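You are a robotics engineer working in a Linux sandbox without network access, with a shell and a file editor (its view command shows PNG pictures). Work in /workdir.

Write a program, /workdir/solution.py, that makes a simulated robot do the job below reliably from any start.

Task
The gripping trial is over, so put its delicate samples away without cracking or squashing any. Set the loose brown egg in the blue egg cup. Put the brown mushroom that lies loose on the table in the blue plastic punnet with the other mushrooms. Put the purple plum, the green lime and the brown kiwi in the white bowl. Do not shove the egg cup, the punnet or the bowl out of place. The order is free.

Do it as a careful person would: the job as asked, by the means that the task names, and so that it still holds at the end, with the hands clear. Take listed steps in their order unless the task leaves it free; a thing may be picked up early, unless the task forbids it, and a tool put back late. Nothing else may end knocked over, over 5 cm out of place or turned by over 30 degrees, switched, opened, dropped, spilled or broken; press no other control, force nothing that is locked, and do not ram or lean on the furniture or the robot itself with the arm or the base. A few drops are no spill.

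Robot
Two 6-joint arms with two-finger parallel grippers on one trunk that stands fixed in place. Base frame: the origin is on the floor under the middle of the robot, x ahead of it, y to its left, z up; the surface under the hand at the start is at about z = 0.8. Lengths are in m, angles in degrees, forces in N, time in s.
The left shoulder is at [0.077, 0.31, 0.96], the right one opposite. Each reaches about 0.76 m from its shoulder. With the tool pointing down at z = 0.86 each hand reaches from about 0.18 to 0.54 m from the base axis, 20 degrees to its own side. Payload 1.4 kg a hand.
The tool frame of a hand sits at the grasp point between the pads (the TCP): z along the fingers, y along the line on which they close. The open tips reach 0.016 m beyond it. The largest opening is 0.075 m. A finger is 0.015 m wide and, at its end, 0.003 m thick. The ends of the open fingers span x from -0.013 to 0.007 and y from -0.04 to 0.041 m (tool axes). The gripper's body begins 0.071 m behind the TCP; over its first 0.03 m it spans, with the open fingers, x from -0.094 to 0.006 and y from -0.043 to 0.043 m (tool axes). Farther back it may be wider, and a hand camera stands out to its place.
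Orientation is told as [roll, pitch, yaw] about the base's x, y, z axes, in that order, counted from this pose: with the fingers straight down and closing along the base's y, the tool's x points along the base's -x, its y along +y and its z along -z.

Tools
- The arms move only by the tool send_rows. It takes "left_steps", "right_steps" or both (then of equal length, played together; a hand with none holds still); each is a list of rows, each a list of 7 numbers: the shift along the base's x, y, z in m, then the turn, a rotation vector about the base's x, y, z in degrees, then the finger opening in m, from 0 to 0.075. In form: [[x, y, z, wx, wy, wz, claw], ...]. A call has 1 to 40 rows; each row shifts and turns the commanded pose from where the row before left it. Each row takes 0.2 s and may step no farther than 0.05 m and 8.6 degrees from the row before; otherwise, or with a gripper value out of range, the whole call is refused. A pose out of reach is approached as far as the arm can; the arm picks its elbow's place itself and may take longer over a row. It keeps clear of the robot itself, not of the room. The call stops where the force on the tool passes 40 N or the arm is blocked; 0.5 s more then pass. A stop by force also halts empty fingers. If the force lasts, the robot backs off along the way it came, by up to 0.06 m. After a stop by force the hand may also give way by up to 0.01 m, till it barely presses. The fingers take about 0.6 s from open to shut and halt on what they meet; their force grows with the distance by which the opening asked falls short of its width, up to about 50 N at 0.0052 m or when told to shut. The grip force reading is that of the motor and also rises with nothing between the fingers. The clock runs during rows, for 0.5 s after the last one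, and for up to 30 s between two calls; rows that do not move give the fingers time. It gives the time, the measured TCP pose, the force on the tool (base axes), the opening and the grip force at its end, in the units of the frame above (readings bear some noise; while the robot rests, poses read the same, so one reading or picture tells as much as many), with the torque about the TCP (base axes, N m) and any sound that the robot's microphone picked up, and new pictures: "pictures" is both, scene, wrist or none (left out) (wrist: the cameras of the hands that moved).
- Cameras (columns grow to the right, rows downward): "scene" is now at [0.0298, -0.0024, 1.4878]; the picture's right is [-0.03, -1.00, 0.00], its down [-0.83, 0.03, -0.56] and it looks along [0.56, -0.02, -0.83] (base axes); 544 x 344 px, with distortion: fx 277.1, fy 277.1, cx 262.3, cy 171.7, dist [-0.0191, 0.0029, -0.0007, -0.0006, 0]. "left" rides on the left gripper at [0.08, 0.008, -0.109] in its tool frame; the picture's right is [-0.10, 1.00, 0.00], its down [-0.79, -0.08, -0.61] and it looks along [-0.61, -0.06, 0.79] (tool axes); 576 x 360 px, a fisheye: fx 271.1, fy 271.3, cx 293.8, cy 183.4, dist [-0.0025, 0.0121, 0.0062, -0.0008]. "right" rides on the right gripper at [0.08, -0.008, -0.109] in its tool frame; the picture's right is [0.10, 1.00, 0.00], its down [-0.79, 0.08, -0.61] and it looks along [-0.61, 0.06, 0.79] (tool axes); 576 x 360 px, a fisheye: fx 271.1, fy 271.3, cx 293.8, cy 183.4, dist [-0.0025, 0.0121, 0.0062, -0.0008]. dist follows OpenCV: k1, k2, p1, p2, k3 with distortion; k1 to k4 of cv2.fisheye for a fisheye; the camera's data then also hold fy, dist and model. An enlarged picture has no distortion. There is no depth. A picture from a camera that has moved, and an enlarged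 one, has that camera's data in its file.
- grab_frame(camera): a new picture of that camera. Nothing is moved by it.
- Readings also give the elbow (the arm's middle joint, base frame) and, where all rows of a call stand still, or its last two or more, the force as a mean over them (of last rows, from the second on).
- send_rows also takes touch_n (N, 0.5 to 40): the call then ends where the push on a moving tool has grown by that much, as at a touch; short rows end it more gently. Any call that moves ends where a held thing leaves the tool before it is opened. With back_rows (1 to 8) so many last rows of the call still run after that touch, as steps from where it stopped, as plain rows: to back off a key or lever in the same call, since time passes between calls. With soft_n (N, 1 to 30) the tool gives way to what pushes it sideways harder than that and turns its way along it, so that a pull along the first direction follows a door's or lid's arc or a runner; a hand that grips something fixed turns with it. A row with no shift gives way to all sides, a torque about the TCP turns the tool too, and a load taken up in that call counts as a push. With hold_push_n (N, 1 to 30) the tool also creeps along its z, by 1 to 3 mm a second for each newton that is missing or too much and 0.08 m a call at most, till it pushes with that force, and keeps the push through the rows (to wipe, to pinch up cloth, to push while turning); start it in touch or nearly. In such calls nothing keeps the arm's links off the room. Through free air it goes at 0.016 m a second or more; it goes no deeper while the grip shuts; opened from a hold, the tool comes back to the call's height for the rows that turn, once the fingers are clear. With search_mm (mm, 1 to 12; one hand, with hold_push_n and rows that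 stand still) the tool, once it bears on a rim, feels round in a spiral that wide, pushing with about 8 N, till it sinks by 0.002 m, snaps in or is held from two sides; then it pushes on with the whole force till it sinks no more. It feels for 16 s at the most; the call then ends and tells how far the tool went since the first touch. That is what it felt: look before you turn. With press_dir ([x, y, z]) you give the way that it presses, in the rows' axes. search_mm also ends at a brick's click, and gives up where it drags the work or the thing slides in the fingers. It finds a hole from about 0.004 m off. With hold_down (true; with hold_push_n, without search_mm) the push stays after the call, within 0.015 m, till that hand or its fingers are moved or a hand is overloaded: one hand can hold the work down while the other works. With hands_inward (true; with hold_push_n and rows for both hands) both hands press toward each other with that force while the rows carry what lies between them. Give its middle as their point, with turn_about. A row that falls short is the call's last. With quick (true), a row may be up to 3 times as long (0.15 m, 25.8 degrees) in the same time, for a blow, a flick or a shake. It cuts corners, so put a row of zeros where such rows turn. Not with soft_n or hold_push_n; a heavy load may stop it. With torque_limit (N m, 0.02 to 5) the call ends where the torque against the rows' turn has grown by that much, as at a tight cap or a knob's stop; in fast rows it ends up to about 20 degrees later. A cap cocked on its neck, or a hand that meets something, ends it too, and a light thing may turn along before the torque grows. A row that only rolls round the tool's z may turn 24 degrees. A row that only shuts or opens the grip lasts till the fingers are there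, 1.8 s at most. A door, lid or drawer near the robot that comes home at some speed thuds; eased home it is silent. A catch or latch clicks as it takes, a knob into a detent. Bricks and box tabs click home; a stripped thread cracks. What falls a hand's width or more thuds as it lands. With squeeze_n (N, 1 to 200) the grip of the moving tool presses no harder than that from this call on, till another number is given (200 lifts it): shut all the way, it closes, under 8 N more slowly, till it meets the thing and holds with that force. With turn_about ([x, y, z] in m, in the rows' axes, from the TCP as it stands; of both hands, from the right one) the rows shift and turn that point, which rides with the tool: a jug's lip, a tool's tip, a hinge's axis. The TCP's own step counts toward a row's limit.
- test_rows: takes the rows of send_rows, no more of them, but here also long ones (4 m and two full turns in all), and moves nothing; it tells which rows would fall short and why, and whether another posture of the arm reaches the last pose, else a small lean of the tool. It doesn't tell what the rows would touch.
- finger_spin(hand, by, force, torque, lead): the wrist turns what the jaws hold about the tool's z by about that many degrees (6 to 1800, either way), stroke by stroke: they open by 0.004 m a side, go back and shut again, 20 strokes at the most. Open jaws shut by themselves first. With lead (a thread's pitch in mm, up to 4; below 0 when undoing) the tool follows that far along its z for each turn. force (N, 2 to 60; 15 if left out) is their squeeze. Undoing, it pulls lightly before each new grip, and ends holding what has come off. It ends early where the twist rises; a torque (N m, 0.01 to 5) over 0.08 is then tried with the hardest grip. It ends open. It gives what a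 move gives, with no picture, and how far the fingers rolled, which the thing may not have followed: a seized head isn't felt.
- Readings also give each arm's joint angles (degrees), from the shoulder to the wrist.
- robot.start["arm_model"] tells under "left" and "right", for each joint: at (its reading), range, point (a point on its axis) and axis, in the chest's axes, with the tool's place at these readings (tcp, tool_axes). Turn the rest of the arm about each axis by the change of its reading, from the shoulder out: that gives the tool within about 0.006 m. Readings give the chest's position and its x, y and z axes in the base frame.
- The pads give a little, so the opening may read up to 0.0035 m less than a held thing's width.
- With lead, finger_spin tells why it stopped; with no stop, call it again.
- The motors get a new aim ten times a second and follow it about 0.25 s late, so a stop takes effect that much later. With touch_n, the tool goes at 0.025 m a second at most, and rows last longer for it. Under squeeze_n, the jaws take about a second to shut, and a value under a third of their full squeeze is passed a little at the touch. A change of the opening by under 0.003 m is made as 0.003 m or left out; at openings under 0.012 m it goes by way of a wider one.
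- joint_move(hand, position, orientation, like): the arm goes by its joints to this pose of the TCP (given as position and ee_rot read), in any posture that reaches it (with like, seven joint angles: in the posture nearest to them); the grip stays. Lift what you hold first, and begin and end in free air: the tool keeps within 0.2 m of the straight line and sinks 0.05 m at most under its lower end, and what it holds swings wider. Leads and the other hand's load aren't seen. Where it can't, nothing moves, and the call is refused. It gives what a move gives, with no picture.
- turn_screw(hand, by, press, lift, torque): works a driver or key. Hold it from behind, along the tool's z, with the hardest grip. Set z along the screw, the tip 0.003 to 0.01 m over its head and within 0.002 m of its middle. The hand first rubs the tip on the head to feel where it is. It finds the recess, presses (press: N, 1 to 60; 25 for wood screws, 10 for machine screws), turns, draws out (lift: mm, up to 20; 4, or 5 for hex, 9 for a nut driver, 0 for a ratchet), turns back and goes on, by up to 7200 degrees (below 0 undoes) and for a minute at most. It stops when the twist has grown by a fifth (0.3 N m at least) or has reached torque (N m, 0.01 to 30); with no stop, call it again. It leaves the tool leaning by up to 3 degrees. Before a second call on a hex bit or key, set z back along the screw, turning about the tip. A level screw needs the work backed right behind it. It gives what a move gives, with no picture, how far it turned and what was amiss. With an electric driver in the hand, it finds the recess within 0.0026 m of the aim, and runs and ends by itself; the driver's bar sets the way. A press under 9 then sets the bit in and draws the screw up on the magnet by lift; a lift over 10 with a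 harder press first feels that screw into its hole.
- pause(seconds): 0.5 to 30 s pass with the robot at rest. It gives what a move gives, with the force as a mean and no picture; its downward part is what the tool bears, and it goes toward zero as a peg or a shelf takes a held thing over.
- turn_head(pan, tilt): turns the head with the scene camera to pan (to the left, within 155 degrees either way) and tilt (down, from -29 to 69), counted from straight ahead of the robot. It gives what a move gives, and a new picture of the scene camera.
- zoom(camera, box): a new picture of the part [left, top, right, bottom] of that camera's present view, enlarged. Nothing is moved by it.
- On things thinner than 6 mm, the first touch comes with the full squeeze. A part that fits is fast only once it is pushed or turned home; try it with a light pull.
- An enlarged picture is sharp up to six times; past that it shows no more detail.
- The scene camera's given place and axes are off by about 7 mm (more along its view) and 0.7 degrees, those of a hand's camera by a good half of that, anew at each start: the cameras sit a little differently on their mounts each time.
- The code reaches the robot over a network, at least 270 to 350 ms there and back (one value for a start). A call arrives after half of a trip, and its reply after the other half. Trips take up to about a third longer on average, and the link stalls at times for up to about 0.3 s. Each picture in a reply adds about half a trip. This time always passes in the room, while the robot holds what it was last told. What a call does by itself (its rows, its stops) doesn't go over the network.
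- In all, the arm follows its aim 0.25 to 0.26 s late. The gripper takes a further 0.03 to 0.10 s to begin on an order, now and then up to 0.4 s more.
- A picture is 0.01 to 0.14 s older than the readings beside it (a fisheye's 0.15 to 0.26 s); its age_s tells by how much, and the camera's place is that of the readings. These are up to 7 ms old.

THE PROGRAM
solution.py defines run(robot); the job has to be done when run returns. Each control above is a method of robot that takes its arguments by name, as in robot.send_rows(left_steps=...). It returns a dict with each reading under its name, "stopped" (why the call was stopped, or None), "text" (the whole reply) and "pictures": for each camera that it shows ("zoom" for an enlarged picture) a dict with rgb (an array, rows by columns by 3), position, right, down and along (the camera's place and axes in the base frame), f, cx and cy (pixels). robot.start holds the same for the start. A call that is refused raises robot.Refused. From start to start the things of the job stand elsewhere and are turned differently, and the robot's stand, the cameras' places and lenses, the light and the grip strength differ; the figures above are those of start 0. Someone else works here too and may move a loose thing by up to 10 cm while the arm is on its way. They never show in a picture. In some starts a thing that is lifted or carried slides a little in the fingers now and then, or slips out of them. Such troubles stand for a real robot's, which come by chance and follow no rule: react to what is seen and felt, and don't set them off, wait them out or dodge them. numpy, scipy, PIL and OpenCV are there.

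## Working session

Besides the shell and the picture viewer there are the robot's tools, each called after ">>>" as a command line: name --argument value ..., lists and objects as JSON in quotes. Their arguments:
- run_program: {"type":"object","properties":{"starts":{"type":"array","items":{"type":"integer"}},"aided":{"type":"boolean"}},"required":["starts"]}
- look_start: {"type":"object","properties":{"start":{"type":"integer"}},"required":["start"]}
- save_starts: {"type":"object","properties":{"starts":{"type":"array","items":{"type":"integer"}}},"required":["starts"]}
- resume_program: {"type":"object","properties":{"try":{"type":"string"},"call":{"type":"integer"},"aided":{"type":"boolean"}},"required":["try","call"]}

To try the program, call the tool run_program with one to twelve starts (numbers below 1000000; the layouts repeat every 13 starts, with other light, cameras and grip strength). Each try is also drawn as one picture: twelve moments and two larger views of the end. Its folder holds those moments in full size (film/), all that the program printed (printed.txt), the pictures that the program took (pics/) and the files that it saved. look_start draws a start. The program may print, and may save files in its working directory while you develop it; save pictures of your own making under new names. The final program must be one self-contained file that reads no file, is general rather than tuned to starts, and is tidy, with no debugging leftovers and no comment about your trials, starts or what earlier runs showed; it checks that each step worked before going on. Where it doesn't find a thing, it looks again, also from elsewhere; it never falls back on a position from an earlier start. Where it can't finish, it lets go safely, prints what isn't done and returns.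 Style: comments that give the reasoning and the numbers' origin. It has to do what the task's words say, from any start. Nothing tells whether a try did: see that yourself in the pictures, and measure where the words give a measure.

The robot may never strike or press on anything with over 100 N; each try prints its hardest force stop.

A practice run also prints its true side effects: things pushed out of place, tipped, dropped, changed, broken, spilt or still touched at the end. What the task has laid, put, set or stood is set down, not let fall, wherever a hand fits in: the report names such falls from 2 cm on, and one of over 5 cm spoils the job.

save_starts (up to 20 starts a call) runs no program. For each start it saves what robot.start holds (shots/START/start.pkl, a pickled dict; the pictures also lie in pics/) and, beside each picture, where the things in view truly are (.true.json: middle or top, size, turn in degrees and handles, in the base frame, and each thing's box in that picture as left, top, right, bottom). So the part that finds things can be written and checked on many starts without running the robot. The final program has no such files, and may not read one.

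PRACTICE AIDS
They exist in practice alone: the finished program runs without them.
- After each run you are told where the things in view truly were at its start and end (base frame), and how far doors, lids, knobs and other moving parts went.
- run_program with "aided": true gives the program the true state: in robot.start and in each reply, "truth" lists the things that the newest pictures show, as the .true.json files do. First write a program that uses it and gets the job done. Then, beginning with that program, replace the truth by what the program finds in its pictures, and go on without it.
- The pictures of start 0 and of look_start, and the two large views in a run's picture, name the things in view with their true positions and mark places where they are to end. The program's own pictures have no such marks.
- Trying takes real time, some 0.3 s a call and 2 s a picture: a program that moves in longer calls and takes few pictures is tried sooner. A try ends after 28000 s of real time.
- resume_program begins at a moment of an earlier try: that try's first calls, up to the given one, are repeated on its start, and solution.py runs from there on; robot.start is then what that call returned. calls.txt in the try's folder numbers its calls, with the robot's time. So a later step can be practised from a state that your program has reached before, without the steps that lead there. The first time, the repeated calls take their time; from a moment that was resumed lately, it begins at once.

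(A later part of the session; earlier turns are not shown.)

>>> run_program --starts '[0,5]' --aided true

```text
start 0: the program ran to its end; ended at 232 s after 120 calls; force stops 0; side effects: none; picture: runs/009_start0/film.png
truly, at the start (base frame, m): egg middle [0.486, 0.345, 0.819], turned 170.0 degrees; egg cup middle [0.469, 0.204, 0.831], turned -169.0 degrees; brown mushroom middle [0.377, 0.164, 0.819], turned -33.0 degrees; mushroom punnet middle [0.578, 0.07, 0.825], turned -90.0 degrees; plum middle [0.553, -0.389, 0.827]; cereal bowl middle [0.581, -0.185, 0.834], turned 90.0 degrees; lime middle [0.442, -0.404, 0.824]; kiwi middle [0.404, -0.179, 0.823]; small brown mushroom middle [0.553, 0.009, 0.821], turned -50.0 degrees; small brown mushroom middle [0.583, 0.045, 0.82], turned 42.0 degrees; white mushroom middle [0.62, 0.04, 0.818], turned -132.0 degrees; small brown mushroom middle [0.556, 0.133, 0.82], turned 109.0 degrees
truly, at the end (base frame, m): egg middle [0.469, 0.204, 0.859], turned 162.0 degrees; egg cup middle [0.469, 0.204, 0.831], turned -169.0 degrees; brown mushroom middle [0.548, 0.076, 0.823], turned -23.0 degrees; mushroom punnet middle [0.578, 0.07, 0.825], turned -90.0 degrees; plum middle [0.567, -0.15, 0.847]; cereal bowl middle [0.581, -0.185, 0.834], turned 90.0 degrees; lime middle [0.552, -0.204, 0.849]; kiwi middle [0.604, -0.184, 0.835]
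truly, parts that move: left soft finger upper link turns from 0 (shut) to 40 (open) degrees: -0.1 at the start, -0.1 to -0.1 on the way, -0.1 at the end; left soft finger tip turns from 0 (shut) to 40 (open) degrees: -0 at the start, -0 to -0 on the way, -0 at the end; left soft finger lower link turns from 0 (shut) to 40 (open) degrees: -0.1 at the start, -0.1 to -0.1 on the way, -0.1 at the end; left soft finger root turns from 0 (shut) to 40 (open) degrees: -0.2 at the start, -0.2 to -0.2 on the way, -0.2 at the end; air pump switch slides from 0 (shut) to 16 (open) mm: 0 at the start, 0 to 0 on the way, 0 at the end; right soft finger tip turns from 0 (shut) to 40 (open) degrees: -0 at the start, -0 to -0 on the way, -0 at the end; force gauge slides from 0 (shut) to 65 (open) mm: -0 at the start, -0 to -0 on the way, -0 at the end; gauge power key slides from 0 (shut) to 2 (open) mm: -0 at the start, -0 to -0 on the way, -0 at the end
the kiwi is in the bowl
the lime is in the bowl
the plum is in the bowl
the mushroom is in the punnet
the egg is in the egg cup

start 5: the program ran to its end; ended at 274 s after 136 calls; force stops 0; side effects: none; picture: runs/009_start5/film.png
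truly, at the start (base frame, m): egg middle [0.47, 0.333, 0.819], turned 2.0 degrees; egg cup middle [0.667, 0.366, 0.831], turned 27.0 degrees; brown mushroom middle [0.497, 0.241, 0.819], turned -6.0 degrees; mushroom punnet middle [0.622, 0.17, 0.825], turned -90.0 degrees; plum middle [0.666, -0.333, 0.827]; cereal bowl middle [0.574, -0.047, 0.834], turned 67.0 degrees; lime middle [0.475, -0.242, 0.824]; kiwi middle [0.451, 0.124, 0.823]; small brown mushroom middle [0.6, 0.233, 0.82], turned 109.0 degrees; white mushroom middle [0.642, 0.205, 0.819], turned 10.0 degrees; small brown mushroom middle [0.597, 0.109, 0.821], turned -50.0 degrees; small brown mushroom middle [0.627, 0.145, 0.82], turned 42.0 degrees; white mushroom middle [0.664, 0.14, 0.818], turned -132.0 degrees
truly, at the end (base frame, m): egg middle [0.668, 0.367, 0.86], turned -18.0 degrees; egg cup middle [0.668, 0.367, 0.831], turned 27.0 degrees; brown mushroom middle [0.594, 0.177, 0.823], turned 1.0 degrees; mushroom punnet middle [0.622, 0.17, 0.825], turned -90.0 degrees; plum middle [0.602, -0.069, 0.849]; cereal bowl middle [0.574, -0.047, 0.834], turned 67.0 degrees; lime middle [0.552, -0.078, 0.852]; kiwi middle [0.573, -0.031, 0.832]; force gauge middle [0.561, -0.83, 1.042], slid to -0.0 (shut 0.0, open 0.065)
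truly, parts that move: force gauge slides from 0 (shut) to 65 (open) mm: -0 at the start, -0 to -0 on the way, -0 at the end; left soft finger upper link turns from 0 (shut) to 40 (open) degrees: -0.1 at the start, -0.1 to -0.1 on the way, -0.1 at the end; left soft finger tip turns from 0 (shut) to 40 (open) degrees: -0 at the start, -0 to -0 on the way, -0 at the end; left soft finger lower link turns from 0 (shut) to 40 (open) degrees: -0.1 at the start, -0.1 to -0.1 on the way, -0.1 at the end; left soft finger root turns from 0 (shut) to 40 (open) degrees: -0.2 at the start, -0.2 to -0.2 on the way, -0.2 at the end; air pump switch slides from 0 (shut) to 16 (open) mm: 0 at the start, 0 to 0 on the way, 0 at the end; right soft finger tip turns from 0 (shut) to 40 (open) degrees: -0 at the start, -0 to -0 on the way, -0 at the end; right soft finger upper link turns from 0 (shut) to 40 (open) degrees: -0.1 at the start, -0.1 to -0.1 on the way, -0.1 at the end
the kiwi is in the bowl
the lime is in the bowl
the plum is in the bowl
the mushroom is in the punnet
the egg is in the egg cup
```

```bash
cd /workdir; grep -v "  fit \|cost" runs/009_start0/notes.txt | sed 's/  */ /g; s/ cpu[0-9.]*//' | cut -c1-190; echo; grep -v "  fit \|cost" runs/009_start5/notes.txt | sed 's/  */ /g; s/ cpu[0-9.]*//' | cut -c1-190
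```

```text
#13 t=11 SURVEY done [] {'punnet': 5, 'bowl': 0, 'egg cup': 0}
 punnet [572.8 63.7 800. ] h0/d-0 err[-5.2 -6.3 0. ]
 bowl [ 579. -191.3 800. ] h0/d-0 err[-2. -6.3 0. ]
 egg cup [464.8 197.1 800. ] h0/d-0 err[-4.2 -6.9 0. ]
 kiwi [ 402.5 -184.8 822.4] h21/d-2 err[-1.5 -5.8 -0.6]
 lime [ 440.8 -411.3 822.9] h37/d2 err[-1.2 -7.3 -1.1]
 plum [ 553.8 -398.5 823.7] h127/d4 err[ 0.8 -9.5 -3.3]
 mushroom [371.7 155.8 826. ] h-0/d-0 err[-5.3 -8.2 -0. ]
 egg [479.5 336.4 820.5] h84/d9 err[-6.5 -8.6 1.5]
#16 t=22 look right kiwi at[ 394.4 -196.7 900.6][17. 5. -0.] shift[ -1.5 -10.2 -0.5] twist[-0.3 -0.2 -2.5] h22/d-4 err[-1.2 -7.2 -0.6]
#19 t=25 look right kiwi at[ 401.3 -186.2 861.1][20. 5. -0.] shift[ -1.6 -10.6 -0.6] twist[-0.4 -0. -2.4] h22/d-6 err[-0.9 -8. -0.7]
#20 t=29 ARRIVED kiwi at[ 399.7 -189.6 824.6][20. 5. -0.]
#23 TOOK kiwi opening 0.0507 held [-4.1 0. 1.8]
#26 t=40 look right bowl at[ 571.1 -185.7 911.6][12. 36. 1.] shift[-3.4 -4.5 -1.6] twist[ 0.8 -0.2 -1.8] h0/d-0 err[-2.1 -6.7 0. ] held[-4.2 0.1 1.7] err[-1.6 -5.7 -0.3]
#27 t=46 ARRIVED bowl at[ 597.1 -187.8 845.9][12. 36. -0.]
 release [ 601.4 -186.8 847. ] h12/d-38 err[-1.6 -6.8 -1. ] true [ 603. -180. 848.] None
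#34 t=57 SURVEY done ['kiwi'] {'punnet': 5, 'bowl': 1, 'egg cup': 0}
 kiwi [ 597.6 -187.4 838.7] h23/d-38 err[-5.4 -4.4 3.7]
#37 t=65 look right lime at[ 436.4 -417.7 906.7][34. 5. -1.] shift[-3.6 -8.2 2.8] twist[-0.4 -0.1 -2.6] h33/d8 err[-0.3 -7.6 -1.2]
#40 t=68 look right lime at[ 438.9 -412.4 862.2][35. 5. -0.] shift[-4.2 -8.5 2.5] twist[-0.5 0. -2.7] h34/d10 err[-0.4 -7.5 -1.2]
#41 t=72 ARRIVED lime at[ 439.7 -413.6 827.8][35. 5. -0.]
#44 TOOK lime opening 0.0456 held [-3.2 0. 2.7]
#47 t=83 look right bowl at[ 529.2 -221.7 907.6][27. 27. 1.] shift[-2.6 -8.8 0.6] twist[ 0.3 1.3 -2.8] h0/d-0 err[-1.3 -7.7 0.1] held[-0.2 0.1 2. ] err[ 0.1 -7.1 -1.1]
#48 t=88 ARRIVED bowl at[ 548.3 -212.7 859.9][26. 28. -0.]
 release [ 549.3 -212.1 858.2] h28/d-15 err[ 0.3 -8.1 -1.8] true [ 549. -204. 860.] None
#54 t=98 SURVEY done ['kiwi', 'lime'] {'punnet': 5, 'bowl': 2, 'egg cup': 0}
 lime [ 559.7 -211.1 840. ] h11/d25 err[ 9.7 -10.1 -10. ]
 kiwi [ 602.7 -183.8 839.5] h-4/d18 err[ 0.7 -2.8 4.5]
#57 t=105 look right plum at[ 549.9 -388.1 900.4][-49. 21. 0.] shift[ 2.9 -9.7 -4.2] twist[ 0.3 0.8 -1.2] h121/d8 err[-0. -9.3 -3.1]
#60 t=108 look right plum at[ 551.6 -394.2 864. ][-50. 20. 0.] shift[ 3. -9. -5.2] twist[ 0.4 0.9 -1.1] h119/d12 err[-0.5 -9.9 -2.8]
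#61 t=111 ARRIVED plum at[ 550.5 -398.1 828.3][-50. 20. -0.]
#64 TOOK plum opening 0.0491 held [-2. 0. 1.]
#67 t=122 look right bowl at[ 529.4 -153.3 915.3][-48. 37. -1.] shift[ 3.3 -12.5 -5.7] twist[-0.6 0. -1.4] h0/d-0 err[-2.1 -5.5 0. ] held[-4. 1.3 0.9] err[ 0.9 -8.1 -3.1]
#68 t=127 ARRIVED bowl at[ 553.6 -157.5 870.6][-48. 36. 1.]
 release [ 557. -159.4 872.2] h131/d26 err[ 1. -10.4 -3.8] true [ 556. -149. 876.] None
#74 t=138 SURVEY done ['kiwi', 'lime', 'plum'] {'punnet': 5, 'bowl': 3, 'egg cup': 0}
 lime [ 557.9 -216.3 839.9] h-26/d34 err[ 5.9 -12.3 -9.1]
 plum [ 590. -133.3 840.2] h40/d-0 err[23. 16.7 -6.8]
 kiwi [ 594.2 -187.4 841. ] h18/d-16 err[-9.8 -3.4 6. ]
#77 t=146 look left mushroom at[356.7 151.5 910.1][-18. 13. -2.] shift[ -6.2 -10.8 6.8] twist[-3. -1.8 1.6] h0/d-1 err[-5.1 -6.1 -0. ]
#80 t=150 look left mushroom at[367.7 157. 861.8][-20. 10. 0.] shift[ -6.5 -11.7 6.1] twist[-2.8 -1.4 1.5] h0/d-1 err[-4.8 -5.8 0. ]
#81 t=153 ARRIVED mushroom at[369.9 159.6 827.1][-20. 10. -0.]
#84 TOOK mushroom opening 0.0452 held [-3.1 0. 0.2]
#87 t=164 look left punnet at[528.8 72.3 904.5][-10. 29. -0.] shift[ -3.6 -11.6 -0.6] twist[-3.3 -2.9 1.5] h1/d-0 err[-6.3 -6.2 0.1] held[-3.5 -0.9 -0.7] err[-0.7 -7.1 -8.1]
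#89 t=168 look left punnet at[545.9 72.3 869.5][-10. 29. -0.] shift[ -3.8 -11.9 -0.1] twist[-3.4 -3.4 1.4] h1/d-0 err[-7.1 -5.8 0.1] held[-4.9 -1.2 1.6] err[ 2.7 -6.7 -8.5]
#91 t=173 ARRIVED punnet at[540. 71.4 831.9][-10. 27. 0.]
 release [544.8 69.4 832.7] h12/d-20 err[ 2.8 -7.6 -8.3] true [542. 77. 841.] 16
#97 t=185 SURVEY done ['kiwi', 'lime', 'mushroom', 'plum'] {'punnet': 6, 'bowl': 3, 'egg cup': 0}
 punnet [572.9 63.7 800. ] h0/d-0 err[-5.1 -6.3 0. ]
 mushroom [560. 77.4 819. ] h0/d-0 err[ 12. 1.4 -11. ]
#100 t=192 look left egg at[478. 319.8 906.6][81. 22. -0.] shift[-5.6 -5.9 2. ] twist[-1.8 -3.3 1.8] h82/d12 err[ -4.6 -19.3 1.1]
#103 t=196 look left egg at[480.2 318.1 859.1][80. 20. 1.] shift[-5. -9.2 0.8] twist[-2.1 -3.3 1.8] h82/d12 err[-6.4 -9.3 2.6]
#104 t=201 ARRIVED egg at[477.2 327.6 826.8][80. 20. 0.]
#107 TOOK egg opening 0.0417 held [-5.7 0. 5.3]
#110 t=215 look left egg cup at[457.9 232.5 929.2][ 96. -51. 2.] shift[-8.2 -5.6 -1.5] twist[ 0.4 -1.8 1.4] h0/d-0 err[-3.6 -7.8 0. ] held[-2.5 -1.9 5.5] err[-3.1 -8. 1.8]
#113 t=218 look left egg cup at[464.2 199. 903.6][ 96. -54. -0.] shift[-8. -4.5 -2.2] twist[ 0.2 -1.9 1.6] h0/d-0 err[-3.4 -8. -0. ] held[-3.1 -1.7 6.5] err[-2.8 -8.3 -1.7]
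#114 t=221 ARRIVED egg cup at[462. 199.5 881.7][ 96. -54. -0.]
 release [464. 196.2 875.4] h125/d87 err[-3. -6.8 -1.6] true [467. 203. 877.] 173
#120 t=231 SURVEY done ['egg', 'kiwi', 'lime', 'mushroom', 'plum'] {'punnet': 6, 'bowl': 3, 'egg cup': 1}
 egg cup [464.7 196.7 800. ] h0/d-0 err[-4.3 -7.3 0. ]
 egg [467.1 195.7 863.7] h-121/d-46 err[-1.9 -8.3 4.7]
real 359

#13 t=11 SURVEY done [] {'punnet': 5, 'bowl': 0, 'egg cup': 0}
 punnet [619.3 158.1 800. ] h-0/d-0 err[ -2.7 -11.9 0. ]
 bowl [570.1 -59.7 800. ] h0/d-0 err[ -3.9 -12.7 0. ]
 egg cup [668.4 354.7 800. ] h0/d-0 err[ 1.4 -11.3 -0. ]
 kiwi [447.6 114.3 822.4] h8/d-3 err[-3.4 -9.7 -0.6]
 lime [ 467.3 -254.5 822.9] h-20/d7 err[ -7.7 -12.5 -1.1]
 plum [ 658.9 -349. 823.7] h-15/d-2 err[ -7.1 -16. -3.3]
 mushroom [493.3 229.9 826. ] h-0/d-0 err[ -3.7 -11.1 -0. ]
 egg [468.9 323.2 820.4] h-107/d11 err[-1.1 -9.8 1.4]
#16 t=26 look right kiwi at[416.3 98.7 896.2][12. 40. -1.] shift[ -1.7 -12.2 -5.2] twist[-1.7 -0.2 1.8] h8/d-4 err[-3.4 -8.6 -1. ]
#19 t=29 look right kiwi at[438.7 114.3 862.6][11. 40. -0.] shift[ -3.6 -11.6 -3. ] twist[-2.2 -0.1 2.3] h10/d1 err[-2.2 -8.6 -1.4]
#20 t=32 ARRIVED kiwi at[443.1 113.6 825.3][10. 40. -0.]
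#23 TOOK kiwi opening 0.0485 held [-5.7 0. 2.2]
#26 t=44 look right bowl at[558.1 -69.4 933.8][55. 46. 1.] shift[ -5.5 -12.4 -2.5] twist[ 0.1 -2.1 1.9] h0/d-0 err[ -5.3 -11.5 0. ] held[-9.2 -0. -0.6] err[ -4.4 -11.6 -1.1]
#27 t=50 ARRIVED bowl at[575.8 -44.3 843. ][56. 44. 0.]
 release [579.3 -39.2 849.9] h57/d-11 err[-5.7 -7.2 -1.1] true [585. -32. 851.] None
#34 t=62 SURVEY done ['kiwi'] {'punnet': 5, 'bowl': 1, 'egg cup': 0}
 bowl [569.9 -59.6 800. ] h0/d-0 err[ -4.1 -12.6 0. ]
 kiwi [571.6 -48.8 838.7] h60/d-18 err[-11.4 -10.8 6.7]
#37 t=69 look right lime at[ 455.8 -253.1 906.4][-20. 10. 0.] shift[ -9.8 -12.9 -0.9] twist[ 0.2 -1.5 1.9] h-19/d13 err[ -6.3 -12.3 -1.2]
#40 t=72 look right lime at[ 465. -253.6 861. ][-20. 10. -0.] shift[ -9.4 -11.7 -0.4] twist[ 0.1 -1.5 2.1] h-19/d16 err[ -6.9 -13.2 -1.4]
#41 t=76 ARRIVED lime at[ 465.4 -255. 825.5][-20. 10. -0.]
#44 TOOK lime opening 0.0461 held [-2.4 0. 2.6]
#47 t=90 look right bowl at[ 542.9 -121.4 915.4][55. 37. -0.] shift[ -4.3 -15.1 -2.4] twist[ 0.4 -1.9 1.7] h0/d-0 err[ -5.6 -12.4 0. ] held[-1.9 0.4 2.9] err[ -4.6 -11.5 -1.9]
#48 t=94 ARRIVED bowl at[548.9 -96.7 870.1][56. 36. -0.]
 release [550.4 -93.7 868.8] h58/d-8 err[ -5.6 -10.7 -2.2] true [556. -83. 871.] None
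#54 t=106 SURVEY done ['kiwi', 'lime'] {'punnet': 5, 'bowl': 2, 'egg cup': 0}
 lime [560.9 -92.9 840.9] h-27/d33 err[ 6.9 -12.9 -14.1]
 kiwi [572.2 -43.1 839.9] h-6/d30 err[-8.8 -6.1 7.9]
#57 t=112 look right plum at[ 626.1 -345.5 902.3][-16. 43. -1.] shift[ -5.1 -19.3 -4.5] twist[0.4 0.4 0.3] h-7/d-15 err[ -7.1 -15.5 -3.2]
#60 t=115 look right plum at[ 653.6 -346.3 862.4][-15. 45. 0.] shift[ -5.5 -17.4 -3. ] twist[0.4 0.5 0.4] h-4/d-26 err[ -6.6 -16.9 -3.6]
#61 t=118 ARRIVED plum at[ 654.4 -348.2 822.6][-15. 45. -0.]
#64 TOOK plum opening 0.0471 held [-6.1 0. 1.2]
#67 t=131 look right bowl at[570.9 -60.8 962.5][-19. 54. -2.] shift[ -6.5 -13.9 -4.5] twist[-2.3 0.4 1.1] h0/d-0 err[ -4.2 -12. 0. ] held[-7.8 -1.2 1.6] err[ -6.8 -12.6 -0.1]
#68 t=137 ARRIVED bowl at[599.8 -75.1 859. ][-20. 52. -0.]
 release [605.1 -78.2 864.2] h-17/d-35 err[ -6.9 -14.2 -0.8] true [612. -64. 865.] None
#77 t=154 look left None at[419.9 272.2 998.6][ 2. 23. -1.] shift[ 0.8 -7.3 1. ] twist[-0.7 -2.6 2. ]
#79 t=159 look left None at[511.1 276.9 997.5][-54. 33. -1.] shift[ -7.8 -10.8 -0.6] twist[ 0.3 -1.4 2.5]
#79 t=159 SURVEY done ['kiwi', 'lime', 'plum'] {'punnet': 5, 'bowl': 2, 'egg cup': 0}
 punnet [618.3 159.1 800.1] h-1/d-0 err[ -3.7 -10.9 0.1]
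 bowl [569.9 -58.6 800. ] h0/d-0 err[ -4.1 -11.6 -0. ]
 egg cup [668.3 352.6 800. ] h0/d-0 err[ 1.3 -13.4 -0. ]
 mushroom [494.8 232.8 825.9] h-0/d1 err[-2.2 -8.2 -0.1]
 egg [469.7 321.5 820.5] h-106/d11 err[ -0.3 -11.5 1.5]
 lime [583.6 -98.3 841.4] h-7/d-6 err[ 31.6 -20.3 -10.6]
 kiwi [561.9 -38.2 838.7] h7/d-9 err[-11.1 -7.2 6.7]
#82 t=164 look left mushroom at[489.3 232.1 905.8][-5. 16. -0.] shift[ -0.6 -11.4 0.2] twist[-0.1 -2.5 2.5] h0/d-1 err[-2.2 -9.8 -0.3]
#85 t=167 look left mushroom at[493.3 231.4 862. ][-5. 15. 0.] shift[ 0.3 -11.5 0.8] twist[ 0.1 -2.3 2.5] h0/d-1 err[ -2.3 -10. -0.5]
#86 t=171 ARRIVED mushroom at[490.6 230.6 828.3][-5. 15. 0.]
#89 TOOK mushroom opening 0.0432 held [-5. 0. 2.]
#92 t=181 look left punnet at[560.3 165.5 911.1][-0. 28. -2.] shift[ -1.1 -11.6 0.3] twist[-1.3 -2.7 1.7] h-0/d-0 err[ -4.9 -10.3 0.2] held[-7.2 -1. 5.6] err[ 0.3 -9.6 -6.4]
#94 t=185 look left punnet at[580.5 164. 868.8][ 1. 29. 0.] shift[ -1.4 -14.4 0.8] twist[-0.8 -3.2 1.7] h-1/d-0 err[-5.1 -9.6 0.3] held[-2.4 -1.9 5.2] err[ -3.9 -11.9 -6.6]
#95 t=188 ARRIVED punnet at[581.6 167.6 834.2][ 1. 28. -0.]
 release [586.2 165.7 830.7] h6/d-21 err[ -4.8 -11.3 -7.3] true [591. 177. 838.] 12
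#104 t=205 look left None at[420. 284.7 999.3][ 1. 20. 1.] shift[ -0.3 -10.1 -0.1] twist[-0. -2.9 2.4]
#106 t=210 look left None at[511.8 279.8 997.1][-55. 34. -1.] shift[ -8.4 -10.2 -2.5] twist[ 0.3 -2. 2.1]
#109 t=220 look right None at[ 418.4 -278.2 996.7][ 0. 21. 4.] shift[ -8.2 -11.3 -8. ] twist[ 1.6 -0.5 1.6]
#109 t=220 SURVEY done ['kiwi', 'lime', 'mushroom', 'plum'] {'punnet': 6, 'bowl': 3, 'egg cup': 0}
 punnet [620.9 161.3 800.1] h-4/d-0 err[-1.1 -8.7 0.1]
 bowl [569.8 -59. 800. ] h0/d-0 err[ -4.2 -12. 0. ]
 egg cup [668.1 352.1 800. ] h0/d-0 err[ 1.1 -13.9 -0. ]
 egg [469.3 320. 820.4] h-106/d11 err[ -0.7 -13. 1.4]
 mushroom [610.4 171.7 819.1] h0/d-0 err[ 16.4 -5.3 -10.9]
 lime [566.4 -52.4 839.2] h-11/d41 err[ 14.4 25.6 -12.8]
 kiwi [522.7 -32.9 839. ] h34/d24 err[-50.3 -1.9 7. ]
 plum [605.9 -73.5 840. ] h47/d-9 err[ 3.9 -4.5 -9. ]
#112 t=226 look left egg at[479. 335.6 903.1][80. -8. 0.] shift[-1.2 -6.2 -2.7] twist[ 2.2 -2.6 2. ] h-107/d11 err[-10.5 -18.6 1.4]
#115 t=230 look left egg at[458. 315. 864.][ 80. -10. -0.] shift[-3.4 -7.9 -2.5] twist[ 2.3 -2.8 2. ] h-107/d11 err[ -3.6 -12.2 1.9]
#118 t=234 look left egg at[467.2 324.2 861.9][ 80. -10. 0.] shift[-3.1 -8.7 -2.4] twist[ 2.4 -2.8 1.7] h-107/d12 err[ -5.8 -11.8 1.8]
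#119 t=238 ARRIVED egg at[465. 326. 827.][ 80. -10. -0.]
#122 TOOK egg opening 0.0419 held [3.6 0. 3.8]
#125 t=252 look left egg cup at[630.2 332. 936.4][26. 60. -4.] shift[ -5. -15.2 4.6] twist[-2.1 -3.9 3.2] h0/d-0 err[ 2.7 -11.9 -0.1] held[4. 0.5 6.2] err[ -0.8 -13.4 -2.2]
#128 t=255 look left egg cup at[665.5 353. 904.8][25. 62. -0.] shift[ -5.6 -16.4 4.4] twist[-2.2 -3.7 3.2] h0/d-0 err[ 3.3 -10.2 -0.1] held[3.5 0.5 7.5] err[ -0.2 -11.6 -1.8]
#129 t=258 ARRIVED egg cup at[665.8 351.9 878.7][25. 62. 0.]
 release [670.1 354.4 872.1] h166/d82 err[ 0.1 -12.6 -1.9] true [670. 367. 874.] 173
#136 t=273 SURVEY done ['egg', 'kiwi', 'lime', 'mushroom', 'plum'] {'punnet': 6, 'bowl': 3, 'egg cup': 1}
 punnet [619.2 158.1 800. ] h-1/d-0 err[ -2.8 -11.9 0. ]
 bowl [569.9 -59.6 800. ] h0/d-0 err[ -4.1 -12.6 0. ]
 egg cup [668.4 355.4 800. ] h0/d-0 err[ 0.4 -11.6 0. ]
 mushroom [608.7 168.6 819. ] h0/d-0 err[ 14.7 -8.4 -11. ]
 lime [566.5 -53. 839.2] h-11/d41 err[ 14.5 25. -12.8]
 kiwi [522.8 -33.6 839. ] h34/d24 err[-50.2 -2.6 7. ]
 plum [605.9 -74.1 840. ] h47/d-9 err[ 3.9 -5.1 -9. ]
 egg [673.8 356. 863.1] h-110/d-30 err[ 5.8 -11. 3.1]
real 409
```

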